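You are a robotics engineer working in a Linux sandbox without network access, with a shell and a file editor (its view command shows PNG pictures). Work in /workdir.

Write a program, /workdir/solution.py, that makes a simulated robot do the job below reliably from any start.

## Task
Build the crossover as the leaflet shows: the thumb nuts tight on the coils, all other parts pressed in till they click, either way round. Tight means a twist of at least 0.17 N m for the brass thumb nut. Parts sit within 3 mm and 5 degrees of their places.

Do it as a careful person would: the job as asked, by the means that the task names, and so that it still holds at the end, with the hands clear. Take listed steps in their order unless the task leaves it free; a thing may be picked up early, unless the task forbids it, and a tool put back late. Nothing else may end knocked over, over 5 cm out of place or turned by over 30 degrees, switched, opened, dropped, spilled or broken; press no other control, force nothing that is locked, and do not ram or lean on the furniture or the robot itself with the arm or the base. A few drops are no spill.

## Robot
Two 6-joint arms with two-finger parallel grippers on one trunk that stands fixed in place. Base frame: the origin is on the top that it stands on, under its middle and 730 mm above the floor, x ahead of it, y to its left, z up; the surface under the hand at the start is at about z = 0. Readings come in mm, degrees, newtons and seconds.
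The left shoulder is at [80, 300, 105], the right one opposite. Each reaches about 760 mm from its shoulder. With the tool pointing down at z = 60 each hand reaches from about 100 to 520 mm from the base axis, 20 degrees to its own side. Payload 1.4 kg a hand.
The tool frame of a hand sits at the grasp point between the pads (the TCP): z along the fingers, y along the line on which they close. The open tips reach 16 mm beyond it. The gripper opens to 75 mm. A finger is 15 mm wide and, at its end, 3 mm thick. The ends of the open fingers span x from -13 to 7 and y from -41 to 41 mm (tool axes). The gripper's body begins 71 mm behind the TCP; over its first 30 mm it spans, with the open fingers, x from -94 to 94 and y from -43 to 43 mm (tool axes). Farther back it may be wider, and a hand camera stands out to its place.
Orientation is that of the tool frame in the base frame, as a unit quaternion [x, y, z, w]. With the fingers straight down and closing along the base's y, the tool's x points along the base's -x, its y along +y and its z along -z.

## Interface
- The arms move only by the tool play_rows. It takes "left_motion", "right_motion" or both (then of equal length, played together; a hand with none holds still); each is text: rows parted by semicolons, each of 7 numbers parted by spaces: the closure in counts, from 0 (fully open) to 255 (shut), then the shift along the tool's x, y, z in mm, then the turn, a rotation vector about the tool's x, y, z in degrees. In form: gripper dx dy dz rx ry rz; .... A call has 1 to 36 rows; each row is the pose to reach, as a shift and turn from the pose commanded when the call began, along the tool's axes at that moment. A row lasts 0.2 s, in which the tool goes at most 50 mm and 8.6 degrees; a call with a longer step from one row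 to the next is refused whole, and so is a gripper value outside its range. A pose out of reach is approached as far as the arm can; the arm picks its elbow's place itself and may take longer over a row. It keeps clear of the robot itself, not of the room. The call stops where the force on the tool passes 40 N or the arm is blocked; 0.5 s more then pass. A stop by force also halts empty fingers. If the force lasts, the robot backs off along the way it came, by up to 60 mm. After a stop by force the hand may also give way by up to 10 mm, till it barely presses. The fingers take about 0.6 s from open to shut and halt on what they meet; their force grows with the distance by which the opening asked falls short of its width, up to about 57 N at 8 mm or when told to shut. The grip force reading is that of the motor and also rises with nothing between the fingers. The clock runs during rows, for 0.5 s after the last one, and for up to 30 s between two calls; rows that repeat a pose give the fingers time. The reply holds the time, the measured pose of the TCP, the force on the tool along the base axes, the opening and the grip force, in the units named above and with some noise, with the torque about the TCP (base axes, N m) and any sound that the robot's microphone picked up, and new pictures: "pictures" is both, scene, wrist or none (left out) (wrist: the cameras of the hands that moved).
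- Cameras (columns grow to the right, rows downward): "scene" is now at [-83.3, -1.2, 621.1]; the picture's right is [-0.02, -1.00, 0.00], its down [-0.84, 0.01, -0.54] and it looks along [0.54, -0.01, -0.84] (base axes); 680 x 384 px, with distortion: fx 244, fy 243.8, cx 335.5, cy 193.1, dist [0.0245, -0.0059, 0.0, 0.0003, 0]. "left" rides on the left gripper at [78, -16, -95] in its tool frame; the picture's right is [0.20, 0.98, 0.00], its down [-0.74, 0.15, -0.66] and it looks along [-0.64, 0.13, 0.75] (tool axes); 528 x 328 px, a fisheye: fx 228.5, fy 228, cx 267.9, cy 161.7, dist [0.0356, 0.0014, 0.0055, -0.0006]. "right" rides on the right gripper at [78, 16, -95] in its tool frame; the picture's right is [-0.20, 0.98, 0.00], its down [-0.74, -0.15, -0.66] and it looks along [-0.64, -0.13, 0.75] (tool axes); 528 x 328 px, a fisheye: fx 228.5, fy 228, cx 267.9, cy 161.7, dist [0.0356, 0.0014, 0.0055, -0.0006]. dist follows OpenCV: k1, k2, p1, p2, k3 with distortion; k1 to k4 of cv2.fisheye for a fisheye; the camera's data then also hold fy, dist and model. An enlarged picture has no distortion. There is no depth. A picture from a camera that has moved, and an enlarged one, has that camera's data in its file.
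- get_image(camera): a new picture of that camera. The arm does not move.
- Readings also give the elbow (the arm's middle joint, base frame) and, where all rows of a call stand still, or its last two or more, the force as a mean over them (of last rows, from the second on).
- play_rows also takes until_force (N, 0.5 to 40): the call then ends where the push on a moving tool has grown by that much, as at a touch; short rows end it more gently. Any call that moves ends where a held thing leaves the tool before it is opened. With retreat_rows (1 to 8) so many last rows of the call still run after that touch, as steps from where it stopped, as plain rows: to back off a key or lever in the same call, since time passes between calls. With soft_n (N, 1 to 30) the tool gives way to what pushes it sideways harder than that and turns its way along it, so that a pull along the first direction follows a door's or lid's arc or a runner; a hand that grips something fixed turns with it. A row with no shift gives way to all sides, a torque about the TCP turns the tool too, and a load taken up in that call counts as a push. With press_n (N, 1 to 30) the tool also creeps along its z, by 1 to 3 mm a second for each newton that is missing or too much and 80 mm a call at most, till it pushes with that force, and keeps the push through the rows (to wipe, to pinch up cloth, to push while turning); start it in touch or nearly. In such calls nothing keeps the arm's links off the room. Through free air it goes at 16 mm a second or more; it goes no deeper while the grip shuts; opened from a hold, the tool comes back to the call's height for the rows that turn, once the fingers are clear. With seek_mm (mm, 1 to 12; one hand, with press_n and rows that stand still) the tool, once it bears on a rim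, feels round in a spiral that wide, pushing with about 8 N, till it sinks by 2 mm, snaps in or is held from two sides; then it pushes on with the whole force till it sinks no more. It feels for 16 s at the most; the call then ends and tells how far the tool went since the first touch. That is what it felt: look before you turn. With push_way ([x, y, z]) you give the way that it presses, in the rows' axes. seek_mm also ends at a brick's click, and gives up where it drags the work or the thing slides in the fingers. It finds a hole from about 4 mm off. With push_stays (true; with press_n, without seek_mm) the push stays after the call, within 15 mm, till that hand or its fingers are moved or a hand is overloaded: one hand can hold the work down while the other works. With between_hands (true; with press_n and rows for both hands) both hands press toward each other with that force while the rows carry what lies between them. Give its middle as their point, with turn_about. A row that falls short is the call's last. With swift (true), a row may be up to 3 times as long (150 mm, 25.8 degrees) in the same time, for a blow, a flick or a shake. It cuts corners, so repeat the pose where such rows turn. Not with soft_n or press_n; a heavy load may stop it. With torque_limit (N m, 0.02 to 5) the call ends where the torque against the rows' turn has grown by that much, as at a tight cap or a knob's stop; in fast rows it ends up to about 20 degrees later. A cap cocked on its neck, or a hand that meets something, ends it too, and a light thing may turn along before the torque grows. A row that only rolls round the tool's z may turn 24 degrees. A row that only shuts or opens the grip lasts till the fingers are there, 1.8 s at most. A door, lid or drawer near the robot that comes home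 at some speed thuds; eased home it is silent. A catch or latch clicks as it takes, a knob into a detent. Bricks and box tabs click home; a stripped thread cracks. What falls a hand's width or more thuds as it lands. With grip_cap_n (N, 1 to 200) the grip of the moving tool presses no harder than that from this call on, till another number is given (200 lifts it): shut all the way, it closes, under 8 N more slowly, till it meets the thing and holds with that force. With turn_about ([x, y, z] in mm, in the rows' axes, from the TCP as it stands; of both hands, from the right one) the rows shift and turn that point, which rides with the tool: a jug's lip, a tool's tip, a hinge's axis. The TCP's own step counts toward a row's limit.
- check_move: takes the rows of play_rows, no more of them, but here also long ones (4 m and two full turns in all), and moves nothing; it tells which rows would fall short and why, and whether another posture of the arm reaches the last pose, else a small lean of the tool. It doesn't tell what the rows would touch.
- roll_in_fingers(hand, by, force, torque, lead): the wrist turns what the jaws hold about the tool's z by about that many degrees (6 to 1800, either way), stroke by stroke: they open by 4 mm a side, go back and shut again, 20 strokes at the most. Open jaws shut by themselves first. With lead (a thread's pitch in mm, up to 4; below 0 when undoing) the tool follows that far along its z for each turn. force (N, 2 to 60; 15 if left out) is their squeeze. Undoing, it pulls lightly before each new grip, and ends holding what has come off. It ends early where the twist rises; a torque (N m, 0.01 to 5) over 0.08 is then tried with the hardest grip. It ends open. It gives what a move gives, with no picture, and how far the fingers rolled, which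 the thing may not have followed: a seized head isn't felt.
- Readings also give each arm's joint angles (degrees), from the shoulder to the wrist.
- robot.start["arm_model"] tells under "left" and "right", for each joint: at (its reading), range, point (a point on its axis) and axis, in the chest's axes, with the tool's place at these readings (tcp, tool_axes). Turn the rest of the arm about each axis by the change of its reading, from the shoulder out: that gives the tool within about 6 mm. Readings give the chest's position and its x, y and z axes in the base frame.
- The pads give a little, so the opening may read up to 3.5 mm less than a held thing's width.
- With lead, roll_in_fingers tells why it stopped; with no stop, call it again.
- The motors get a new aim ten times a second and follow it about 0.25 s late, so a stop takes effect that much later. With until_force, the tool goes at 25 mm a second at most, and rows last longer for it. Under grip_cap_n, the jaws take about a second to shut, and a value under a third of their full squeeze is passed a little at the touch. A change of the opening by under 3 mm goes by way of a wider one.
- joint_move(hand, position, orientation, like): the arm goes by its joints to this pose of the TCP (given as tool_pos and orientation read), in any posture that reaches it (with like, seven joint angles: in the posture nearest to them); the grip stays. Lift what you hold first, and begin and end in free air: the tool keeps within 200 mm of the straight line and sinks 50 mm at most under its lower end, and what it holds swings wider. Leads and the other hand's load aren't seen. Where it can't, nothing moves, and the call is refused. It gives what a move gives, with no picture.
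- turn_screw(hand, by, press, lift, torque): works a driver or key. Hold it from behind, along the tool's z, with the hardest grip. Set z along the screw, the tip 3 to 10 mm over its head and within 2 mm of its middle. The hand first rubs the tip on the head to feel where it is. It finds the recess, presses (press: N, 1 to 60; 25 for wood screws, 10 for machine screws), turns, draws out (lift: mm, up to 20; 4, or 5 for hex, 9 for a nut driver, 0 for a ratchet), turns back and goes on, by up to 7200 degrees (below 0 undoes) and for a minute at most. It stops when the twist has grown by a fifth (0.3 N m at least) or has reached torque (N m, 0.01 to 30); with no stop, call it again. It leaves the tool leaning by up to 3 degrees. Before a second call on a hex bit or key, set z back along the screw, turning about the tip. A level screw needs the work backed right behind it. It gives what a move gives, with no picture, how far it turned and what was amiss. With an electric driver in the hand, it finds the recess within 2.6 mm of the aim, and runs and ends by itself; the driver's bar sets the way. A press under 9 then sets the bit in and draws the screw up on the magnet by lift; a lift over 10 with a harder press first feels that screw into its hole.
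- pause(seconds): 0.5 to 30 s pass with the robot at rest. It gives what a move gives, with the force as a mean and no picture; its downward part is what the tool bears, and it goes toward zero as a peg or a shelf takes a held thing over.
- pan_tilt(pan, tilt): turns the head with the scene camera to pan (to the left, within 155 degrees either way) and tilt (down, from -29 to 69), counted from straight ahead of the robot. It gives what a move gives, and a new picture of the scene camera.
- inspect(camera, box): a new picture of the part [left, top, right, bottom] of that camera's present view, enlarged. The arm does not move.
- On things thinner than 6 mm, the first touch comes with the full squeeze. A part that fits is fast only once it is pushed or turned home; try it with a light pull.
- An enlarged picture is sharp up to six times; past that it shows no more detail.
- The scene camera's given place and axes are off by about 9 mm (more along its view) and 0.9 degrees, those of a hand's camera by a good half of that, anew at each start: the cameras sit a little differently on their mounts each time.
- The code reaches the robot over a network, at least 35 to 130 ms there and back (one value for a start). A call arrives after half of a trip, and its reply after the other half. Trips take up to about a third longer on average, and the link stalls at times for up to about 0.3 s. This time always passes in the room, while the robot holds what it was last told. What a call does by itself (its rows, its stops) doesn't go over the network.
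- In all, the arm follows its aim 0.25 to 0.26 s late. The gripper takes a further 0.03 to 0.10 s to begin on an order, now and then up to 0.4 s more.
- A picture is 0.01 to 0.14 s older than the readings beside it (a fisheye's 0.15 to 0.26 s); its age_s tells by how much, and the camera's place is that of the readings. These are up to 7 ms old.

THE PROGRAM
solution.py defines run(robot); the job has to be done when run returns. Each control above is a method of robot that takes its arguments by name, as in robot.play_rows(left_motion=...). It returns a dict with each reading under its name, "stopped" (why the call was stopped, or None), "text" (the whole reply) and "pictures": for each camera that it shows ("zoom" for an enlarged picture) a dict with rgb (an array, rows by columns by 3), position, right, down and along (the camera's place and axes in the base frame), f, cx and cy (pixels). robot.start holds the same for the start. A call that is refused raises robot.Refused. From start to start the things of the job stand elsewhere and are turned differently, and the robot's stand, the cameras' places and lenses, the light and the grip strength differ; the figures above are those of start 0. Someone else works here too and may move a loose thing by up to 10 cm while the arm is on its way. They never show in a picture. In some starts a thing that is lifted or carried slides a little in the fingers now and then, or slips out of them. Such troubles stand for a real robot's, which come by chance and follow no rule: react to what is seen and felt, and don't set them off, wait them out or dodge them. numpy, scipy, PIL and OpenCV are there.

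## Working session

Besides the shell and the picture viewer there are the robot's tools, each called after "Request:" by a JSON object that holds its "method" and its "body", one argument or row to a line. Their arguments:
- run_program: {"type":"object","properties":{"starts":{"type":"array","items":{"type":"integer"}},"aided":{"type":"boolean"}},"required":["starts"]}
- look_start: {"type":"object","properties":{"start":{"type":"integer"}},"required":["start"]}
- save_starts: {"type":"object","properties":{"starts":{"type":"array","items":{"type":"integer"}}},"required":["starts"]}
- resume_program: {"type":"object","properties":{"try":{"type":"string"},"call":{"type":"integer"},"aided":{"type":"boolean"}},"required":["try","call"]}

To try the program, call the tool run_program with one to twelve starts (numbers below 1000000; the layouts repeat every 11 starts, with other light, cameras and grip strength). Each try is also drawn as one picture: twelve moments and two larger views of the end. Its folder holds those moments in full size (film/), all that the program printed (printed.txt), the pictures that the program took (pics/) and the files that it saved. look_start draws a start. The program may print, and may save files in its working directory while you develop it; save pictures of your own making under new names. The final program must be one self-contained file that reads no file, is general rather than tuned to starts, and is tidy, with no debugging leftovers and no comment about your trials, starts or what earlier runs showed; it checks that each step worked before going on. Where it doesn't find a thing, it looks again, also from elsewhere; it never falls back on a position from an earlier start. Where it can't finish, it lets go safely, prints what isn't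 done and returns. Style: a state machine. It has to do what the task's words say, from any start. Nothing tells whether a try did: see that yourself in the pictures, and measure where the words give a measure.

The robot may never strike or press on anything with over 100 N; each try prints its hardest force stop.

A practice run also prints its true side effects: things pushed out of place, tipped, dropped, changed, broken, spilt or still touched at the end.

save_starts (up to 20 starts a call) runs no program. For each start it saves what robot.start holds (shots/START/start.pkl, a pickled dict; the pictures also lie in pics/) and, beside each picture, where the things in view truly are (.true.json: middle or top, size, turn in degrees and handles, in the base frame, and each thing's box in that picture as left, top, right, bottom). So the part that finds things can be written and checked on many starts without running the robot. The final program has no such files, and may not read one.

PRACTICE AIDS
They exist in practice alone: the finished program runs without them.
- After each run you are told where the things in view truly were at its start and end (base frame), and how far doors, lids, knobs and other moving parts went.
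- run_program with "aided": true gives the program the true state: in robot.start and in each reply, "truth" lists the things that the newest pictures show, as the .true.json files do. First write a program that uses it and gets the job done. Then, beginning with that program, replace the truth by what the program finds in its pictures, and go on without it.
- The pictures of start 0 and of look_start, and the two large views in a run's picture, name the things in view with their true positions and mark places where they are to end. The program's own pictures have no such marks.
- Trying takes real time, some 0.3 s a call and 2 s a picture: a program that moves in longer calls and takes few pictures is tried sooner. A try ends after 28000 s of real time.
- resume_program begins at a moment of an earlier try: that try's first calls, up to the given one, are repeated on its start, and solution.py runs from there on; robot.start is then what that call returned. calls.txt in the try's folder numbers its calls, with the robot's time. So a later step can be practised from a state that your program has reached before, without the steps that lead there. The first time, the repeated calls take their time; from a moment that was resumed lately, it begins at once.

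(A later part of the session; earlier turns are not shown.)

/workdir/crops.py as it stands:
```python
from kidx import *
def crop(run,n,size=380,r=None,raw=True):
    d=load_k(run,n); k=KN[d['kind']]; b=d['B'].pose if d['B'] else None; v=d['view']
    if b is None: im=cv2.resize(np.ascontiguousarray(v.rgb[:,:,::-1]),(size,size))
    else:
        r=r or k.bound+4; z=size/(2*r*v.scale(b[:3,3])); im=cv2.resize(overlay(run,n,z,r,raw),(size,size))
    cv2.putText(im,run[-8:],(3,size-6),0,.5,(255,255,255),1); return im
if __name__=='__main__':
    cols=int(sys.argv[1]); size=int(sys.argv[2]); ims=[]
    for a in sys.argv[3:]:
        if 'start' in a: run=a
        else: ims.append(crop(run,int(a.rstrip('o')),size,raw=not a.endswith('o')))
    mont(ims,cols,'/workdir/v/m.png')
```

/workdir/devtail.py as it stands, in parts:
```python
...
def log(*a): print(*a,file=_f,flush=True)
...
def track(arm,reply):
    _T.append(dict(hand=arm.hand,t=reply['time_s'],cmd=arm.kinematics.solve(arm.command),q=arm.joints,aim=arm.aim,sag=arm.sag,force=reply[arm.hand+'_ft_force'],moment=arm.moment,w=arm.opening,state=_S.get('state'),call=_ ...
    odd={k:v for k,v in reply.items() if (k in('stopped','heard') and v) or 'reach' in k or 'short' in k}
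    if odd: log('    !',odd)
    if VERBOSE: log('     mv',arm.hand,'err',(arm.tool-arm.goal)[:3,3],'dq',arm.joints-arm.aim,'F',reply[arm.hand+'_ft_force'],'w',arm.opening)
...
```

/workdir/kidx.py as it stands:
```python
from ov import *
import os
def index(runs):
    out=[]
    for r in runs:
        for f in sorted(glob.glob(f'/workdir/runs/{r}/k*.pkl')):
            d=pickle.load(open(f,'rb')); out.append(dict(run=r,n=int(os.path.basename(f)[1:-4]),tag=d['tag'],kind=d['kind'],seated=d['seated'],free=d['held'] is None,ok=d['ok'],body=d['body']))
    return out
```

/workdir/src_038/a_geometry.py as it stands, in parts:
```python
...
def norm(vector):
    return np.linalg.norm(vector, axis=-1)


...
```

```bash
cd /workdir && cat > ttr.py <<'EOF'
import pickle, sys, numpy as np
np.set_printoptions(precision=2,suppress=True,linewidth=220)
T=pickle.load(open(f'runs/{sys.argv[1]}/track.pkl','rb'))
for a,b in zip(sys.argv[2::2],sys.argv[3::2]):
    for t in T:
        if int(a)<=t['call']<=int(b): print(t['call'],t['hand'][0],'goal',t['goal'][:3,3].round(1),'err',(t['tool']-t['goal'])[:3,3].round(1),'dq',t['q']-t['aim'],'cmd-aim',t['cmd']-t['aim'],'w',t['w'], 'q',t['q'].round())
    print()
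EOF
python ttr.py 038_start216 703 712 723 730 735 745 294 301 314 321 332 341 375 381; sed -n 869,890p runs/038_start216/log.txt | cut -c1-200
```

```text
703 r goal [ -95.  -365.8  308.5] err [-0.9  0.4  3.7] dq [ 0.9   0.37 -1.03  0.6   1.13  0.53] cmd-aim [-0.18 -0.13  0.48 -0.62  0.24 -0.21] w 2.2 q [  1. -50. 109.  51.  91.   1.]
705 l goal [ 116.3 -130.8   73.3] err [6.4 6.6 0.5] dq [-1.38 -0.81  1.   -0.75 -1.45 -0.85] cmd-aim [-1.1   0.4  -0.59  0.09 -1.16 -0.87] w 48.6 q [  51.   54.   38.   75.  110. -112.]
707 l goal [ 116.1 -131.1   53.6] err [ 1.2  1.5 -5.3] dq [-0.28  0.71 -0.35  0.22 -0.34  0.05] cmd-aim [-0.13  0.67 -0.73  0.15 -0.14  0.03] w 48.6 q [  52.   54.   44.   70.  111. -111.]
708 l goal [ 116.  -130.9   51.6] err [-0.4  0.8 -3.7] dq [-0.08 -0.36  1.41 -0.95 -0.21 -0.18] cmd-aim [-0.    0.33 -0.56  0.1   0.02 -0.2 ] w 48.6 q [  52.   53.   46.   69.  111. -111.]
709 l goal [ 115.5 -131.5   51.6] err [ 1.9 -0.6  3.5] dq [-0.18 -0.15 -0.47 -0.08 -0.23 -0.  ] cmd-aim [-0.06  0.78 -1.68  0.89  0.1   0.02] w 48.6 q [  52.   53.   44.   70.  111. -111.]
710 l goal [ 116.1 -131.1   20.4] err [ 0.9 -1.6  0.9] dq [-0.02  0.7  -1.58  0.93 -0.17  0.13] cmd-aim [ 0.1   0.54 -0.94  0.46  0.2   0.  ] w 48.6 q [  52.   53.   50.   64.  111. -111.]
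711 l goal [ 114.9 -132.1   19.5] err [ 1.2  1.6 -3.6] dq [-0.25  0.46 -0.17  0.09 -0.2   0.07] cmd-aim [-0.03  0.17 -0.1  -0.03  0.28 -0.26] w 48.6 q [  52.   53.   52.   63.  111. -111.]
712 l goal [ 115.9 -129.8   20.2] err [-1.  -0.  -3.9] dq [ 0.04  0.53 -0.29  0.32 -0.22  0.08] cmd-aim [ 0.18 -0.02 -0.18  0.1   0.37 -0.25] w 48.6 q [  52.   53.   52.   63.  111. -111.]

723 l goal [ 116.3 -130.8   73.3] err [ 1.7 -0.8  1.9] dq [-0.16  0.29 -0.99  0.17 -0.29  0.27] cmd-aim [-0.23  0.23 -0.52  0.26 -0.14 -0.3 ] w 48.6 q [  52.   55.   36.   76.  112. -111.]
725 l goal [ 116.1 -130.6   52.2] err [-0.6  2.7 -8.1] dq [-0.16  0.39  0.88 -0.22 -0.14 -0.11] cmd-aim [-0.18 -0.27  0.73 -0.32  0.   -0.49] w 48.6 q [  52.   53.   45.   70.  111. -111.]
726 l goal [ 117.  -131.3   52.4] err [ 0.9 -0.5  2.6] dq [-0.1  -0.44  0.3  -0.48 -0.19 -0.18] cmd-aim [-0.05 -0.47 -0.29 -0.05  0.09 -0.16] w 48.6 q [  52.   52.   45.   70.  111. -111.]
727 l goal [ 116.3 -130.3   52.2] err [0.4 0.3 4.2] dq [-0.08 -0.27 -0.4   0.37 -0.05 -0.09] cmd-aim [-0.06  0.   -0.36  0.45  0.21 -0.06] w 48.6 q [  52.   53.   44.   70.  112. -111.]
728 l goal [ 116.2 -130.2   19.6] err [-0.4  1.9 -2.4] dq [-0.11 -0.07  0.57 -0.1  -0.08 -0.24] cmd-aim [-0.01 -0.04  0.31 -0.16  0.12 -0.03] w 48.6 q [  52.   53.   53.   63.  112. -111.]
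729 l goal [ 115.7 -129.6   19. ] err [ 0.3 -0.   2.2] dq [-0.07 -0.11 -0.33  0.3  -0.15 -0.05] cmd-aim [ 0.05  0.02 -0.55  0.09  0.19  0.1 ] w 48.6 q [  52.   53.   52.   63.  111. -111.]
730 l goal [ 116.3 -130.3   20.3] err [-1.2  0.5 -3.8] dq [ 0.08 -0.    0.84 -0.54  0.05 -0.01] cmd-aim [ 0.04  0.08 -0.01 -0.12  0.3   0.04] w 48.6 q [  52.   53.   53.   62.  112. -111.]

741 r goal [ 120.6 -134.3   72.6] err [-0.7 -5.4  0.9] dq [-0.81 -1.01  1.7  -0.82 -0.66 -0.52] cmd-aim [-0.51 -0.09  0.64 -0.57 -0.85 -0.28] w 48.7 q [ 18.  39.  64.  73.  73. 107.]
743 r goal [ 119.8 -131.2   72.5] err [ 1.1 -0.7  2. ] dq [-0.18  0.01 -0.41  0.19 -0.15 -0.08] cmd-aim [ 0.06  0.62 -0.56  0.01 -0.09  0.09] w 48.7 q [ 21.  43.  54.  81.  81. 110.]
744 r goal [ 119.6 -130.7   54.5] err [ 0.5 -0.1 -2.4] dq [-0.11  0.33  0.02 -0.14 -0.22  0.04] cmd-aim [ 0.16  0.31  0.24 -0.56 -0.02  0.03] w 48.7 q [ 21.  43.  59.  76.  80. 110.]
745 r goal [ 119.6 -130.8   54.4] err [-0.6  0.  -3.7] dq [ 0.06  0.2   0.44 -0.33  0.09 -0.06] cmd-aim [ 0.15  0.17 -0.07 -0.15  0.1  -0.06] w 48.7 q [ 21.  43.  60.  76.  81. 110.]

294 l goal [206.7 263.   48.3] err [-1.5  2.6 -1.9] dq [-0.31 -1.33  2.84 -2.04 -0.   -0.35] cmd-aim [-0.18  0.29 -0.02 -0.58  0.02 -0.63] w 40.5 q [ -8.  45.  55.  66.  64. -62.]
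296 l goal [205.2 268.9  16.5] err [-3.2 -2.8 -6.7] dq [ 0.23 -0.1   1.65 -0.83 -0.13 -0.22] cmd-aim [ 0.03  1.22 -0.86  0.82  0.1  -0.69] w 40.5 q [ -8.  46.  60.  61.  63. -63.]
297 l goal [205.2 268.7  16.5] err [-0.8 -0.9  0. ] dq [ 0.06  0.34 -0.65  0.82 -0.12 -0.19] cmd-aim [-0.06  1.19 -2.14  1.64  0.29 -0.29] w 40.5 q [ -9.  47.  58.  62.  63. -63.]
298 l goal [205.2 268.7  -2.6] err [-1.  -0.5 -0.4] dq [ 0.01  0.23 -0.33  0.56 -0.11 -0.14] cmd-aim [ 0.01  1.01 -1.32  0.86  0.35 -0.22] w 40.5 q [ -9.  47.  62.  58.  63. -63.]
299 l goal [205.3 269.   -2.2] err [-1.2  0.5 -3.8] dq [-0.01  0.27  0.31 -0.16  0.19  0.03] cmd-aim [ 0.06  0.73 -1.19  0.61  0.41 -0.2 ] w 40.5 q [ -9.  47.  63.  57.  64. -63.]
300 l goal [205.2 270.1  -2.4] err [ 1.3 -0.7  0.7] dq [ 0.14  0.24 -0.58  0.23  0.14  0.03] cmd-aim [ 0.08  0.62 -1.69  0.85  0.14 -0.35] w 40.5 q [ -8.  47.  62.  57.  64. -63.]
301 l goal [204.6 270.2  -2.8] err [ 0.8 -0.8  0.6] dq [ 0.18  0.21 -0.53  0.3   0.23  0.09] cmd-aim [ 0.08  0.61 -1.7   0.85  0.15 -0.35] w 0.2 q [ -8.  47.  62.  58.  64. -63.]

314 l goal [216.6 249.8  47.1] err [0.8 3.5 1.6] dq [-0.38  0.56 -1.38  0.88 -0.09 -0.37] cmd-aim [-0.42  0.74 -1.63  1.05 -0.37 -0.13] w 40.1 q [-18.  57.  45.  77.  51.  90.]
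316 l goal [215.  254.1  14.6] err [-1.4  1.3 -1.6] dq [-0.2   0.26 -0.09  0.42 -0.04 -0.32] cmd-aim [-0.15  0.35 -0.11 -0.03 -0.09 -0.17] w 40.1 q [-18.  58.  52.  70.  52.  89.]
317 l goal [214.9 254.4  14.7] err [-0.1  0.  -3.7] dq [-0.04  0.07  0.79 -0.85 -0.12  0.19] cmd-aim [ 0.24 -0.08 -0.27 -0.24 -0.1   0.28] w 40.1 q [-18.  57.  53.  69.  51.  90.]
318 l goal [215.  254.2  15. ] err [ 0.4 -0.1 -1.1] dq [ 0.03  0.13 -0.02 -0.17  0.03 -0.04] cmd-aim [ 0.17 -0.02 -0.94  0.56 -0.01 -0.09] w 40.1 q [-18.  58.  52.  69.  52.  89.]
319 l goal [214.9 254.1  -4.6] err [2.7 0.7 6.2] dq [ 0.01 -0.1  -1.26  0.67 -0.02  0.01] cmd-aim [ 0.04  0.13 -0.37  0.17 -0.11  0.07] w 40.1 q [-18.  59.  53.  67.  52.  89.]
320 l goal [214.6 253.8  -6.4] err [2.6 0.8 6.2] dq [-0.01 -0.37 -0.74  0.23 -0.06  0.13] cmd-aim [ 0.06  0.1   0.14 -0.1  -0.09  0.06] w 40.1 q [-18.  58.  54.  67.  52.  90.]
321 l goal [214.7 254.2  -5.6] err [2.2 0.7 5.5] dq [ 0.02 -0.65 -0.1  -0.37  0.04  0.06] cmd-aim [ 0.08  0.32  0.44 -0.15 -0.03 -0.07] w 39.7 q [-18.  58.  55.  66.  52.  90.]

332 l goal [213.5 246.   48.1] err [ 0.9  1.4 -4.5] dq [-0.23  0.1   0.89 -1.05 -0.2   0.17] cmd-aim [-0.3   0.29 -0.28  0.26 -0.45 -0.17] w 40.2 q [ -6.  48.  49.  67.  64. -60.]
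334 l goal [212.6 252.9  18.2] err [-1.   0.5 -3.6] dq [-0.07  0.94 -0.95  0.95 -0.01 -0.02] cmd-aim [-0.14 -0.08 -0.34  0.53 -0.12 -0.29] w 40.2 q [ -7.  48.  55.  62.  64. -61.]
335 l goal [212.3 252.9  16.3] err [-0.3 -0.2 -0.6] dq [-0.04 -0.06  0.27 -0.15 -0.22 -0.2 ] cmd-aim [ 0.13 -0.55  0.14  0.05 -0.14 -0.11] w 40.2 q [ -7.  47.  57.  61.  64. -61.]
336 l goal [212.1 253.3  -3.9] err [-1.  -0.7  0.1] dq [ 0.06 -0.48  0.85 -0.49 -0.02 -0.12] cmd-aim [ 0.12 -0.23  0.03  0.11  0.05  0.1 ] w 40.2 q [ -6.  47.  61.  57.  64. -61.]
337 l goal [212.3 253.   -2.9] err [ 1.8 -0.1  6.2] dq [ 0.03 -0.26 -0.9   0.65 -0.04 -0.19] cmd-aim [ 0.04 -0.03 -0.89  0.64 -0.02  0.12] w 40.2 q [ -6.  47.  59.  58.  64. -61.]
338 l goal [212.1 252.9  -4.2] err [-1.  -0.8 -0.9] dq [ 0.03 -0.45  1.04 -0.77 -0.09  0.3 ] cmd-aim [ 0.01  0.07  0.03  0.07 -0.    0.23] w 40.2 q [ -6.  47.  61.  57.  64. -60.]
339 l goal [212.1 252.8  -3.9] err [-1.1 -0.7 -2.4] dq [ 0.02 -0.4   1.3  -1.07 -0.09  0.28] cmd-aim [ 0.01  0.07  0.03  0.07 -0.    0.23] w 23.3 q [ -6.  47.  61.  56.  64. -60.]
341 l goal [212.2 252.3  44.7] err [-1.9 -0.   3.1] dq [-0.05 -0.78  0.72 -0.05 -0.1  -0.1 ] cmd-aim [-0.03  0.25 -0.95  0.83  0.04 -0.19] w 0.0 q [ -7.  47.  49.  68.  64. -61.]

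375 l goal [-124.2  104.3   63.3] err [-0.7 -0.1  0.6] dq [-0.07  0.12  0.02  0.33 -0.16 -0.01] cmd-aim [-0.3   0.15  0.08  0.58 -0.36  0.06] w 40.2 q [ -3.   3. 132.  66.  48.  59.]
377 l goal [-127.1  111.3   64.6] err [ 1.9 -0.6  1.1] dq [-0.16 -0.12 -0.13 -0.15 -0.51 -0.05] cmd-aim [ 0.05  0.07 -0.5   0.35  0.05 -0.23] w 40.2 q [  1.  12. 122.  74.  52.  37.]
378 l goal [-123.7  107.6   33.4] err [-0.4  0.2  0.1] dq [-0.05 -0.36  0.27 -0.22  0.03  0.12] cmd-aim [ 0.16  0.16  0.15 -0.01  0.33  0.1 ] w 40.2 q [  2.  16. 125.  67.  52.  38.]
379 l goal [-121.5  105.7   14.3] err [-3.9  0.6 11.1] dq [-0.08 -1.69 -0.33  2.94  0.05 -0.22] cmd-aim [0.19 0.34 0.02 0.1  0.13 0.05] w 39.7 q [  2.  18. 126.  65.  52.  38.]
380 l goal [-121.7  105.1   15.5] err [-3.4  0.7 11.7] dq [-0.26 -1.13 -0.66  3.46 -0.27 -0.68] cmd-aim [ 0.14  1.07  0.14 -0.76  0.17  0.14] w 39.6 q [  2.  19. 125.  66.  51.  38.]
381 l goal [-121.4  105.    15.6] err [-3.4  0.7 11.4] dq [-0.21 -1.07 -0.7   3.41 -0.18 -0.66] cmd-aim [ 0.33  1.52  0.43 -1.56  0.47  0.42] w 39.6 q [  2.  19. 125.  66.  51.  38.]

[recover] t=1503 real=3063 call=730
[survey] t=1505 real=3065 call=731
  travel left share 0 spare 53.5
  overview 0.73 [-4.18 -3.49 11.97 -0.64 -0.47 -0.14]
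  found 1 of 1 [('yellow capacitor', [121.0, -131.0, 11.0])]  #174
[calibrate] t=1512 real=3089 call=740
[choose] t=1512 real=3089 call=740
  plan yellow capacitor [ 121. -131.   11.   -0.   -0.    0.] right 34 49.0 [ 121. -134.   22.   12.   12.  -89.] cost 6.2 False [-126.  -55.   11.   -0.    0.   45.]
[look] t=1512 real=3095 call=740
  travel right share 0 spare 3.2  #175
  size cue yellow capacitor [-0.1  -0.19 -0.98]
  seen 0.87 0.93 [-0.91  1.69 -0.49] tilt 0.1
  plan yellow capacitor [ 120. -129.   11.    0.   -0.    0.] right 34 49.0 [ 120. -131.   22.    6.    6.  -90.] cost 6.0 False [-126.  -55.   11.   -0.    0. -105.]
[grasp] t=1527 real=3116 call=742
  travel right share 0 spare 3.2
  down [-0.75 -0.17  0.59]
  near ['0.79/40', '0.79/40', '0.79/46'] moved [-1.39 -0.18  0.02] turned [-0.25  0.66 -0.03]   #176
  held [-0.15 -1.28 -0.02] [ 0.08 -0.03  0.  ]
[set_down] t=1545 real=3140 call=751
  travel right share 0.08 spare 14.7
  near ['0.83/73', '0.83/73', '0.85/80'] moved [-0.8  -0.1   3.59] turned [-0.38  0.63 -0.05]   #177
  held [ 0.06 -0.01 -2.86] [-0.12 -0.15 -0.  ]
```

```bash
cd /workdir && cat > ttr2.py <<'EOF'
import pickle, sys, glob, numpy as np
np.set_printoptions(precision=2,suppress=True,linewidth=220)
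for r in sorted(glob.glob('runs/03[678]_*')):
    T=pickle.load(open(f'{r}/track.pkl','rb')); out=[]
    for h in ('left','right'):
        S=[t for t in T if t['hand']==h]
        E=np.array([t['q']-t['cmd'] for t in S if t['goal'][2,3]>35 and t['q'][1]>-30])
        Zs=np.array([(t['tool']-t['goal'])[2,3] for t in S if t['goal'][2,3]>35 and t['q'][1]>-30])
        iqr=(np.percentile(E,84,axis=0)-np.percentile(E,16,axis=0))/2
        out.append(f"{h[0]} {iqr} z {np.percentile(np.abs(Zs),68):.1f}")
    print(r[5:],*out)
EOF
python ttr2.py; grep -h "  down" runs/038_start216/log.txt | tr -d '\n' | cut -c1-900
```

```text
036_start204 l [0.14 0.38 0.47 0.38 0.31 0.49] z 3.0 r [0.23 0.49 0.62 0.43 0.17 0.2 ] z 2.0
036_start205 l [0.15 0.39 0.46 0.37 0.3  0.43] z 2.2 r [0.18 0.51 0.57 0.34 0.29 0.2 ] z 1.8
036_start207 l [0.12 0.4  0.45 0.31 0.22 0.5 ] z 2.2 r [0.22 0.43 0.57 0.45 0.29 0.26] z 2.0
036_start208 l [0.13 0.4  0.44 0.34 0.27 0.44] z 2.5 r [0.16 0.44 0.45 0.36 0.21 0.19] z 1.6
037_start206 l [0.16 0.48 0.43 0.31 0.29 0.66] z 2.2 r [0.15 0.45 0.4  0.28 0.21 0.21] z 1.6
037_start209 l [0.2  0.45 0.47 0.38 0.35 0.51] z 3.3 r [0.17 0.5  0.57 0.39 0.26 0.45] z 2.4
037_start210 l [0.09 0.36 0.36 0.3  0.21 0.39] z 2.0 r [0.12 0.46 0.37 0.32 0.21 0.16] z 1.9
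037_start211 l [0.14 0.51 0.68 0.44 0.31 0.58] z 1.7 r [0.14 0.4  0.49 0.38 0.18 0.41] z 1.7
037_start212 l [0.16 0.45 0.53 0.45 0.37 0.72] z 2.6 r [0.23 0.44 0.58 0.42 0.15 0.21] z 1.8
037_start213 l [0.12 0.37 0.4  0.32 0.24 0.6 ] z 2.4 r [0.15 0.36 0.42 0.33 0.23 0.17] z 1.9
037_start214 l [0.2  0.44 0.56 0.39 0.28 0.43] z 1.6 r [0.17 0.5  0.58 0.43 0.19 0.51] z 2.4
037_start215 l [0.13 0.35 0.52 0.46 0.26 0.71] z 2.2 r [0.17 0.39 0.5  0.37 0.18 0.16] z 1.5
038_start216 l [0.14 0.48 0.51 0.39 0.27 0.51] z 2.5 r [0.16 0.49 0.51 0.36 0.21 0.2 ] z 1.8
038_start217 l [0.12 0.44 0.46 0.37 0.26 0.66] z 2.6 r [0.16 0.54 0.56 0.34 0.2  0.19] z 1.7
038_start218 l [0.14 0.44 0.53 0.42 0.27 0.49] z 2.0 r [0.18 0.49 0.57 0.4  0.25 0.19] z 1.9
038_start219 l [0.14 0.43 0.41 0.35 0.26 0.65] z 2.7 r [0.14 0.34 0.43 0.35 0.18 0.16] z 1.5
038_start220 l [0.13 0.27 0.39 0.27 0.34 0.44] z 1.8 r [0.12 0.4  0.54 0.35 0.27 0.35] z 3.9
038_start221 l [0.22 0.38 0.45 0.31 0.3  0.42] z 2.6 r [0.14 0.5  0.69 0.48 0.22 0.16] z 1.9
038_start222 l [0.19 0.45 0.51 0.41 0.3  0.57] z 2.2 r [0.16 0.54 0.54 0.45 0.21 0.22] z 1.9
038_start223 l [0.13 0.45 0.47 0.38 0.21 0.55] z 2.0 r [0.16 0.58 0.69 0.44 0.2  0.18] z 1.7
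  down [ 0.69  0.28 -0.02]  down [ 0.82 -0.33  1.45]  down [-0.18  0.59 -0.77]  down [-0.55  0.52 -0.22]  down [-1.01  0.25  0.19]  down [1.34 0.56 0.94]  down [2.06 0.7  4.58]  down [-1.29 -0.8  -2.19]  down [2.82 0.32 1.99]  down [-3.28  0.16 12.47]  down [-0.27 -0.31 -0.31]  down [-0.25  0.86  0.43]  down [0.33 0.05 0.76]  down [ 0.03  0.06 -0.1 ]  down [-0.03 -0.29  0.03]  down [-0.86 -0.82  0.14]  down [0.43 0.11 0.27]  down [-0.04  0.87 -0.29]  down [-0.06  0.31  0.7 ]  down [-0.15 -0.21 -0.66]  down [-0.83 -0.08 -0.18]  down [-0.01 -0.81  0.17]  down [-1.1   1.08 -3.26]  down [-1.13  0.51 -3.72]  down [-0.75 -0.17  0.59]  down [ 0.48 -0.49 -0.12]
```

```bash
cd /workdir && cat > ttr3.py <<'EOF'
import pickle, sys, glob, numpy as np
np.set_printoptions(precision=2,suppress=True,linewidth=220)
R=[]
for r in sorted(glob.glob('runs/03[5678]_*')):
    T=pickle.load(open(f'{r}/track.pkl','rb'))
    for a,b in zip(T,T[1:]):
        if a['hand']==b['hand'] and b['call']==a['call']+1 and np.linalg.norm((a['goal']-b['goal'])[:3,3])<3 and np.abs(a['aim']-b['aim']).max()<1.5 and np.abs(a['cmd']-b['cmd']).max()>0.02 and abs(a['w']-b['w'])<1 and (a['w']>20 and b['goal'][2,3]>12) and (abs(b['goal'][0,3])>95 or abs(b['goal'][1,3])>170):
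            R.append(np.r_[b['q'][2],b['cmd']-a['cmd'],b['q']-a['q'],(a['tool']-a['goal'])[2,3],(b['tool']-b['goal'])[2,3],np.linalg.norm((a['tool']-a['goal'])[:3,3]),np.linalg.norm((b['tool']-b['goal'])[:3,3])])
R=np.array(R); print(len(R))
for lo,hi in ((0,55),(55,70),(70,85),(85,100),(100,115),(115,150)):
    S=R[(R[:,0]>=lo)&(R[:,0]<hi)]
    if len(S)<5: continue
    g=[np.polyfit(S[:,1+j],S[:,7+j],1)[0] for j in range(5)]; res=[np.std(S[:,7+j]-g[j]*S[:,1+j]) for j in range(5)]
    print(lo,hi,len(S),'gain',np.array(g),'res',np.array(res),'|e| before/after',np.median(S[:,15]).round(2),np.median(S[:,16]).round(2),np.percentile(S[:,16],90).round(2),'z corr',np.polyfit(S[:,13],S[:,14],1)[0].round(2))
EOF
python ttr3.py
```

```text
593
0 55 60 gain [0.64 0.63 0.94 0.84 0.81] res [0.1  0.25 0.55 0.41 0.14] |e| before/after 3.16 1.96 4.02 z corr 0.11
55 70 119 gain [0.68 0.53 1.07 1.02 0.65] res [0.07 0.21 0.45 0.34 0.12] |e| before/after 2.31 1.64 3.13 z corr 0.08
70 85 97 gain [0.53 0.44 0.79 0.8  0.62] res [0.1  0.16 0.3  0.25 0.12] |e| before/after 2.3 1.33 2.69 z corr 0.34
85 100 132 gain [0.63 0.64 0.68 0.76 0.74] res [0.1  0.17 0.25 0.22 0.13] |e| before/after 2.03 1.26 2.04 z corr 0.38
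100 115 74 gain [0.69 0.7  0.67 0.77 0.7 ] res [0.14 0.17 0.24 0.19 0.14] |e| before/after 1.9 1.05 2.1 z corr 0.32
115 150 107 gain [0.69 0.67 0.65 0.57 0.68] res [0.15 0.19 0.22 0.24 0.18] |e| before/after 1.91 1.01 2.16 z corr 0.71
```

```bash
cd /workdir && sed -n 408,475p runs/038_start216/log.txt | cut -c1-230 | sed 's/found.*thumb nut/found .. thumb nut/' | cut -c1-170; export OMP_NUM_THREADS=1; python crops.py 4 330 038_start216 80o 82o 84o 85o 87o 88o 90o 91o
```

```text
[recover] t=743 real=1718 call=342
[survey] t=747 real=1721 call=345
  travel left share 0 spare 76.0
  overview 0.77 [-5.82  4.99  9.95 -0.94 -0.17 -0.14]
  found .. thumb nut', [206.0, 261.0, -13.0]), (
[calibrate] t=752 real=1746 call=354
[choose] t=752 real=1746 call=354
  plan thumb nut [ 206.  261.  -13. -180.    0.    0.] left 25 40.0 [ 205.  259.   -1.    7.    5. -105.] cost 29.2 False [-126.   20.   -2.   23.  178.   -0.]
[look] t=752 real=1754 call=354
  travel left share 0 spare 24.4  #87
  size cue thumb nut [ 0.11 -0.81 -2.36]
  seen 0.7 0.95 [ 0.54  3.68 -1.31] tilt 179.9
  plan thumb nut [206. 265. -14. 180.  -0.  -0.] left 25 40.0 [202. 257.  -3.  16. -27.  59.] cost 25.2 False [-126.  100.    3.    0.  120.   80.]
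[look] t=774 real=1783 call=356
  travel left share 0 spare 13.6  #88
  size cue thumb nut [ 1.56  4.1  -4.1 ]
  seen 0.79 0.69 [-1.82 -3.23 -0.96] tilt 180.0
  plan thumb nut [ 204.  261.  -15. -180.    0.    0.] left 25 40.0 [200. 254.  -4.  16. -27.  59.] cost 25.4 False [-126.  100.    3.    0.  120.   80.]
[grasp] t=789 real=1806 call=358
  down [2.82 0.32 1.99]
  near ['0.54/-2', '0.53/-4', '0.69/6'] moved [ 1.33 -0.55  2.13] turned [ 0.37 19.   -0.29]   #89
  held [-1.28 -4.76  0.01] [ 0.04 -0.03 -0.  ]
[set_down] t=808 real=1825 call=366
  travel left share 0.16 spare 0.0
  near ['0.83/39', '0.83/39', '0.83/40'] moved [-5.16  1.12  3.36] turned [-0.41 -0.17  0.24]   #90
  held [ 0.49 -1.62 -6.72] [-0.01 -0.   -0.03]
[choose] t=820 real=1850 call=372
  plan thumb nut [-126.  100.    1.    0.  105.   91.] left 25 40.0 [-123.  105.   12.   -8.   -5. -120.] cost 9.9 False [-126.  100.    1.  -23.   86.  127.]
[look] t=820 real=1864 call=372
  travel left share 0 spare 3.8  #91
  size cue thumb nut [-0.25 -0.8  -1.25]
  seen 0.68 0.88 [ -1.19 -10.17  -0.86] tilt 67.9
  plan thumb nut [-127.   90.    0.   -8.   82.  109.] left 25 40.0 [-122.  104.   13.  -28.   39.   64.] cost 7.0 True [ 40. -60.  32.   0.   0.   0.]
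[look] t=832 real=1889 call=374
  travel left share 0 spare 9.6  #92
  size cue thumb nut [0.26 0.22 1.72]
  seen 0.76 0.88 [-3.06  3.23  1.65] tilt 67.8
  plan thumb nut [-130.   93.    2.   10.   79.  100.] left 25 40.0 [-121.  106.   14.  -26.   39.   41.] cost 7.5 True [ 40. -60.  32.   0.   0.   0.]
[grasp] t=851 real=1918 call=376
  travel left share 0 spare 19.2
  down [-3.28  0.16 12.47]
TROUBLE the hand does not get down to the thumb nut
[recover] t=866 real=1936 call=381
[survey] t=868 real=1938 call=382
  travel left share 0 spare 48.7
  overview 0.78 [-5.5  -0.19  8.83 -0.84 -0.18 -0.18]
  found .. thumb nut', [-130.0, 90.0, 1.0]), ('t
[calibrate] t=875 real=1963 call=391
[choose] t=875 real=1963 call=391
  plan thumb nut [-130.   90.    1.   10.   79.  100.] left 25 40.0 [-125.   95.   13.  -20.   -3. -125.] cost 9.0 False [-126.  101.   -1.    7.    2.  -30.]
[look] t=875 real=1975 call=391
  travel left share 0 spare 16.1  #94
  size cue thumb nut [0. 0. 0.]
  seen 0.73 0.9 [-0.34  1.8   0.07] tilt 67.8
  plan thumb nut [-130.   92.    1.   10.   79.  100.] left 25 40.0 [-124.   98.   13.  -28.   -7. -124.] cost 9.0 False [-126.  100.   -2.   -0.    0.  -30.]
[grasp] t=899 real=2005 call=393
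  travel left share 0 spare 13.2
  down [-0.27 -0.31 -0.31]
  near ['0.83/31', '0.82/31', '0.81/27'] moved [ 0.67  0.16 -0.82] turned [-0.34  2.68 -0.32]   #95
  held [0.45 0.14 0.11] [ 0.03 -0.03  0.  ]
[set_down] t=917 real=2024 call=400
  travel left share 0 spare 12.3
  near ['0.68/12', '0.68/12', '0.93/33'] moved [-1.18  0.63  2.33] turned [-0.57  3.89 -0.48]   #96
  held [-0.05 -0.04  1.42] [-0.03  0.04  0.  ]
[choose] t=932 real=2052 call=408
  plan thumb nut [-126.  100.   -2.   -0.    0.  -30.] left 25 40.0 [-126.  100.   14.   -0.   -0.  -30.] cost 0.6 True [ 40. -60.  32.   0.   0.   0.]
[look] t=932 real=2053 call=408
  travel left share 0 spare 5.8  #97
```

View /workdir/v/m.png

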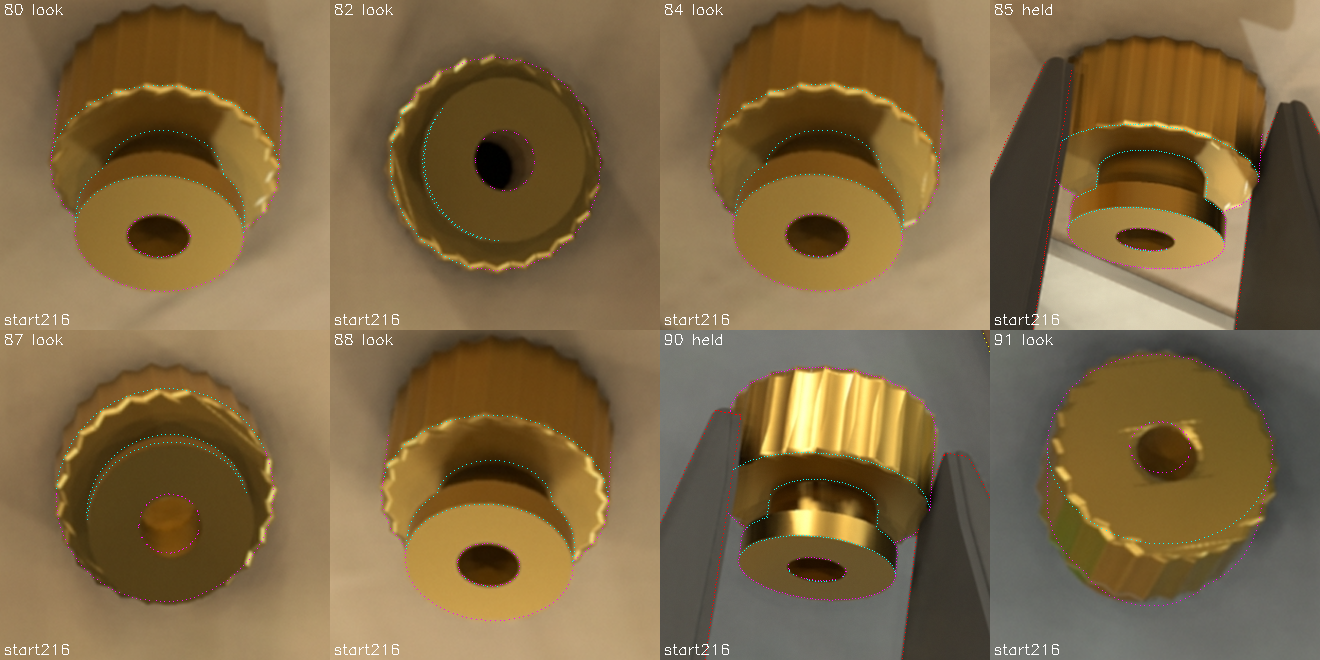

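```bash
cd /workdir && cat > tsz.py <<'EOF'
import glob,re,numpy as np
np.set_printoptions(precision=2,suppress=True,linewidth=220)
num=lambda s:np.array(re.findall(r'-?\d+\.?\d*(?:e-?\d+)?',s),float)
R=[]
for r in sorted(glob.glob('runs/03[5678]_*')):
    cur=None; st=None
    for l in open(f'{r}/log.txt'):
        if l.startswith('['): st=l[1:l.index(']')]
        if 'size cue' in l: cue=num(l[l.index('['):l.index(']')]); name=l[11:l.index('[')].strip()
        if l.startswith('  plan'): pos=num(l[l.index('['):l.index(']')]); hand='left' if ' left ' in l else 'right'
        if l.startswith('[grasp]'): cur=dict(run=r[-3:],name=name,cue=cue[2],pos=pos[:3],hand=hand,h=[],near=[])
        if cur and l.startswith('  near'): cur['near'].append(num(l[l.index('moved'):l.index('turned')]))
        if cur and l.startswith('  held'):
            cur['h'].append(num(l[:l.index(']')]))
        if cur and (l.startswith(('[insert','[choose','[recover'))):
            if len(cur['h'])>1 and not l.startswith('[recover'): R.append(cur)
            cur=None
s=np.array([c['cue'] for c in R]); d=np.array([sum(h[2] for h in c['h'][1:]) for c in R]); d0=np.array([np.hypot(*c['h'][0][:2]) for c in R])
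reach=np.array([np.hypot(c['pos'][0]+277,c['pos'][1]+65-(300 if c['hand']=='left' else -300)) for c in R])
print(len(R))
for lo,hi in ((0,200),(200,300),(300,400),(400,450),(450,600)):
    m=(reach>=lo)&(reach<hi)&(np.abs(d)<9)
    print(lo,hi,m.sum(),'cue',s[m].mean().round(2),s[m].std().round(2),'d',d[m].mean().round(2),d[m].std().round(2),'slope',np.polyfit(s[m],d[m],1),'corr',np.corrcoef(s[m],d[m])[0,1].round(2),'first',np.median(d0[m]).round(1),d0[m].max().round(1))
for c,a,b,e in zip(R,s,d,reach):
    if abs(b)>2.8 or abs(a)>3: print(c['run'],c['name'],c['pos'],c['hand'],round(e),'cue',a,'d',round(b,1),'first',c['h'][0])
EOF
python tsz.py
```

```text
432
0 200 78 cue -0.15 0.97 d -0.15 0.95 slope [ 0.03 -0.14] corr 0.03 first 0.5 1.8
200 300 112 cue -0.39 0.9 d -0.2 0.9 slope [ 0.12 -0.15] corr 0.12 first 0.4 2.3
300 400 115 cue -0.37 1.05 d -0.18 0.54 slope [ 0.01 -0.18] corr 0.03 first 0.5 4.6
400 450 57 cue -0.84 0.95 d 0.03 0.45 slope [-0.11 -0.07] corr -0.24 first 0.7 2.2
450 600 67 cue -1.5 2.25 d -0.21 1.66 slope [0.28 0.2 ] corr 0.37 first 1.0 7.9
200 thumb nut [-120. -223.   -1.] left 484 cue -3.25 d 6.9 first [-1.1  -6.59  0.03]
204 resistor [ -48. -104.   13.] left 409 cue -2.17 d -10.2 first [-8.18 -1.5   0.01]
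205 thumb nut [-124.  113.    1.] right 502 cue 0.26 d 4.5 first [3.56 7.04 0.03]
207 fuse [ 123. -150.    0.] right 454 cue 0.41 d 3.8 first [-0.04  0.75  0.02]
208 blue capacitor [ 179. -283.   -4.] right 463 cue -12.31 d -3.6 first [-1.78  0.38 -0.24]
208 blue capacitor [-126.  104.    9.] left 200 cue -0.68 d 3.0 first [ 1.49 -0.91  0.01]
206 large coil [243. 334.  -9.] left 529 cue -3.31 d 0.3 first [-1.37 -0.09  0.02]
206 thumb nut [ 81. 358.  -4.] left 379 cue -4.17 d -0.9 first [0.45 0.14 0.02]
206 resistor [ 212. -256.  -15.] right 501 cue -3.21 d -0.4 first [-1.17 -0.07  0.05]
211 fuse [113. -52.  -2.] left 484 cue -3.16 d -0.3 first [-2.43  0.78  0.01]
212 thumb nut [145. 207.  -4.] left 423 cue -3.3 d 0.4 first [ 0.53 -1.2   0.05]
212 thumb nut [114. -24.  -3.] left 469 cue -3.06 d -0.3 first [0.63 0.41 0.02]
213 thumb nut [130. -44.  -3.] left 493 cue -3.37 d -0.2 first [-1.01 -0.77  0.03]
215 resistor [-178.  -80.   -4.] right 302 cue 3.68 d -0.1 first [-0.1  -0.34 -0.02]
215 resistor [ 190. -236.  -15.] right 484 cue -3.25 d -0.4 first [0.88 0.36 0.1 ]
215 resistor [ -48. -105.   14.] left 410 cue -1.15 d -10.7 first [-8.36 -2.09 -0.02]
215 blue capacitor [ 214. -327.   -5.] right 492 cue -4.26 d 0.1 first [ 2.35 -0.71  0.02]
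216 thumb nut [204. 261. -15.] left 482 cue -4.1 d -6.7 first [-1.28 -4.76  0.01]
216 fuse [-184. -257.  -19.] right 143 cue -3.2 d -0.1 first [-0.26  0.35 -0.  ]
216 yellow capacitor [ 120. -129.   11.] right 462 cue -0.98 d -2.9 first [-0.15 -1.28 -0.02]
217 thumb nut [ 81. 358.  -4.] left 379 cue -4.67 d -0.5 first [ 0.45 -0.19  0.01]
217 terminal block [-109.  115.   -2.] left 206 cue -1.78 d -8.1 first [ 0.12 -1.17  0.05]
219 thumb nut [-136.  190.   -2.] left 148 cue -0.67 d -7.2 first [0.37 0.92 0.01]
219 blue capacitor [ 181. -283.   -3.] right 465 cue -10.97 d -3.4 first [-0.34  1.22 -0.21]
219 blue capacitor [-126.  -57.    3.] left 329 cue -1.43 d 15.2 first [ 0.18 -0.01  0.01]
223 thumb nut [114. -26.  -3.] left 470 cue -3.12 d -0.4 first [0.79 0.27 0.01]
```

```bash
cd /workdir && grep -n -B22 -A12 "TROUBLE" runs/038_start219/log.txt | cut -c1-190 | grep -v "overview\|travel\|calibrate\|found"; echo ......; awk '/plan blue/{f=1} /plan yellow/{f=0} f' runs/038_start219/log.txt | cut -c1-190 | grep -v "overview\|travel\|calibrate\|found\|register" | head -60
```

```text
411-[choose] t=676 real=1719 call=351
412-  plan resistor [-170. -118.   -7.   -0.  -15.   -1.] left 12 27.0 [-174. -118.    9.   -0.  -15.   -1.] cost 1.9 True [-40. -72.   8.   0.   0.   0.]
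413-  plan resistor [-213. -302.  -14.    0.   -0.   92.] right 48 63.0 [-213. -302.    2.    0.   -0.    2.] cost 7.2 True [ -40. -105.    8.    0.    0.    0.]
414-[look] t=676 real=1725 call=351
416-  size cue resistor [-8.43 -1.42 11.4 ]
417-  seen 0.9 0.94 [-8.27 -0.72  7.73] tilt 10.5
418-  plan resistor [-179. -119.    1.    1.  -10.    2.] left 12 27.0 [-182. -119.   17.    1.  -10.    2.] cost 1.5 True [-40. -72.   8.   0.   0.   0.]
419-[grasp] t=685 real=1737 call=353
420-  down [-0.21  0.56  0.33]
421-  near ['0.59/-3', '0.57/-5', '0.73/18'] moved [ 4.77 -2.   -5.22] turned [-2.31 15.08 -2.28] TURNED  #91
422-  held [ 7.84  0.14 -2.08] [ 1.33 15.09  2.91]
423-[carry] t=693 real=1749 call=359
424-  facing 0.6679597706796601
426-[align] t=695 real=1751 call=360
427-  register 0.79 1905 [-0.09  0.35  0.37  0.13  0.03  0.07]  #92
428-  near ['0.64/5', '0.62/2', '0.83/45'] moved [ 2.65 -0.48 -3.12] turned [  1.67 -26.35   2.15] TURNED  #93
429-  held [-0.06  0.2  -5.01] [ -2.02 -26.37  -1.62]
430-  offset [4.54 1.22] height 16.7
431-[carry] t=695 real=1754 call=361
432-  facing inf
433:TROUBLE the resistor can't be fitted the way it lies in the fingers
434-[recover] t=695 real=1754 call=361
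436-[survey] t=705 real=1769 call=368
441-[choose] t=710 real=1790 call=377
442-  plan resistor [-127.  -56.   -3.    0.    0.   27.] left 12 27.0 [-127.  -56.   13.    0.    0.   27.] cost 1.7 True [-40. -72.   8.   0.   0.   0.]
443-  plan resistor [-215. -301.  -14.    0.   -0.   91.] right 48 63.0 [-215. -301.    2.    0.   -0.    1.] cost 8.9 True [ -40. -105.    8.    0.    0.    0.]
444-[look] t=710 real=1796 call=377
......
  plan blue capacitor [ 185. -282.   -7.   70.   68.   68.] right 29.0 44.0 [ 182. -284.    3.   15.  -15.   -4.] cost 18.6 False [-126.  -55.    4.   14.  108.  101.]
[look] t=1048 real=2398 call=563
  size cue blue capacitor [  8.22   1.05 -10.97]
  seen 0.89 0.96 [-4.28 -1.11  4.54] tilt 89.8
  plan blue capacitor [ 181. -283.   -3.   70.   68.   68.] right 29.0 44.0 [ 177. -286.    8.   15.  -15.   -3.] cost 18.9 False [-126.  -55.    4.   14.  108.  101.]
[grasp] t=1061 real=2418 call=565
  down [-0.88  0.66 -0.22]
  near ['0.70/-1', '0.68/-3', '0.56/-8'] moved [-3.85  0.23  6.55] turned [0.37 8.31 1.06]   #152
  held [-0.34  1.22 -0.21] [-0.   -0.01  0.03]
[set_down] t=1078 real=2436 call=574
  near ['0.84/26', '0.84/27', '0.86/30'] moved [-4.35 -0.87  5.6 ] turned [0.01 2.24 0.03]   #153
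  SIZE
  held [ 2.85  3.6  -3.4 ] [-0.18  0.1   0.01]
[choose] t=1087 real=2449 call=580
  plan blue capacitor [-126.  -55.    4.   14.  108.  101.] left 29.0 44.0 [-123.  -50.   14.  -31.  -18. -117.] cost 12.2 False [-126.  100.   11.    2.    9.  120.]
[look] t=1087 real=2456 call=580
  size cue blue capacitor [-0.64 -1.62 -1.43]
  seen 0.88 0.99 [ 0.24 -2.32 -0.71] tilt 90.4
  plan blue capacitor [-126.  -57.    3.   14.  109.  101.] left 29.0 44.0 [-123.  -52.   13.  -32.  -18. -117.] cost 12.3 False [-126.  100.   11.    2.    9.  120.]
[grasp] t=1101 real=2477 call=584
  down [-0.09 -0.05 -0.11]
  near ['0.83/52', '0.83/52', '0.83/49'] moved [ 0.25  0.12 -0.3 ] turned [-0.06  0.65 -0.1 ]   #155
  held [ 0.18 -0.01  0.01] [ 0.11 -0.06  0.02]
[set_down] t=1114 real=2491 call=589
  near ['0.70/34', '0.70/33', '0.77/42'] moved [ 4.38 -0.02  4.35] turned [0.04 1.27 0.06]   #156
  held [-0.51  2.38 15.23] [-0. -0.  0.]
[choose] t=1126 real=2513 call=597
  plan blue capacitor [-126.  100.    9.    0.    0.  120.] left 29.0 44.0 [-126.  100.   20.   -0.   -0. -150.] cost 0.4 True [-37.  47.  20.   0.   0.   0.]
[look] t=1126 real=2513 call=597
  size cue blue capacitor [-0.27 -0.21 -0.67]
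  seen 0.82 0.97 [ 1.66  1.48 -0.26] tilt 0.4
  plan blue capacitor [-124.  101.    9.    0.    0.  120.] left 29.0 44.0 [-124.  102.   20.   -0.   -0. -150.] cost 0.5 True [-37.  47.  20.   0.   0.   0.]
[grasp] t=1129 real=2520 call=599
  down [ 0.64 -0.23 -0.83]
  near ['0.81/51', '0.81/51', '0.75/41'] moved [-1.57  0.45  1.35] turned [-0.82 -4.08  0.  ]   #158
  held [-0.38 -0.48  0.01] [ 0.03 -0.06  0.  ]
[carry] t=1136 real=2531 call=605
  facing 3.9684334039249694e-06
[align] t=1138 real=2534 call=606
  near ['0.80/39', '0.80/39', '0.74/26'] moved [-0.44  0.17  0.98] turned [-0.73 -3.36  0.  ]   #160
  held [ 0.07  0.   -0.36] [ 0.06 -0.02  0.  ]
  offset [-0.92 -0.43] height 21.8
  near ['0.68/16', '0.68/16', '0.71/38'] moved [ 4.92 -1.31 -4.15] turned [ 0.63  5.74 -0.01]   #162
  SIZE
  held [-0.06  4.35  3.11] [-0.04  0.   -0.  ]
  offset [-0.17  3.54] height 17.5
  near ['0.65/9', '0.65/9', '0.64/20'] moved [ 1.32 -0.42 -1.7 ] turned [ 1.14  5.85 -0.01]   #164
  held [-0.13  0.01 -0.19] [-0.02 -0.02  0.  ]
  offset [-0.07  0.66] height 12.8
[insert] t=1143 real=2550 call=611
  entered 1.2 aim [0. 0.] offset [ 0.16 -0.52] False
  near ['0.55/-6', '0.57/-2', '0.63/16'] moved [ 2.59 -0.76 -3.1 ] turned [ 1.21  2.28 -0.  ]   #166
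  held [-0.19  0.02 -0.59] [ 0.   -0.02  0.  ]
  depth -1.6 -1.8 offset [0.4  0.01] 0.31
[missed] t=1145 real=2558 call=613
  MISS [ 0.35 -1.34]
[insert] t=1145 real=2558 call=613
  entered 0.1 aim [0.   0.25] offset [-0.68 -0.98] False
  near ['0.62/7', '0.63/7', '0.70/36'] moved [ 3.39 -0.59 -5.01] turned [ 0.68  5.85 -0.01]   #168
  held [ 0.14 -0.01  0.29] [ 0.01  0.   -0.  ]
```

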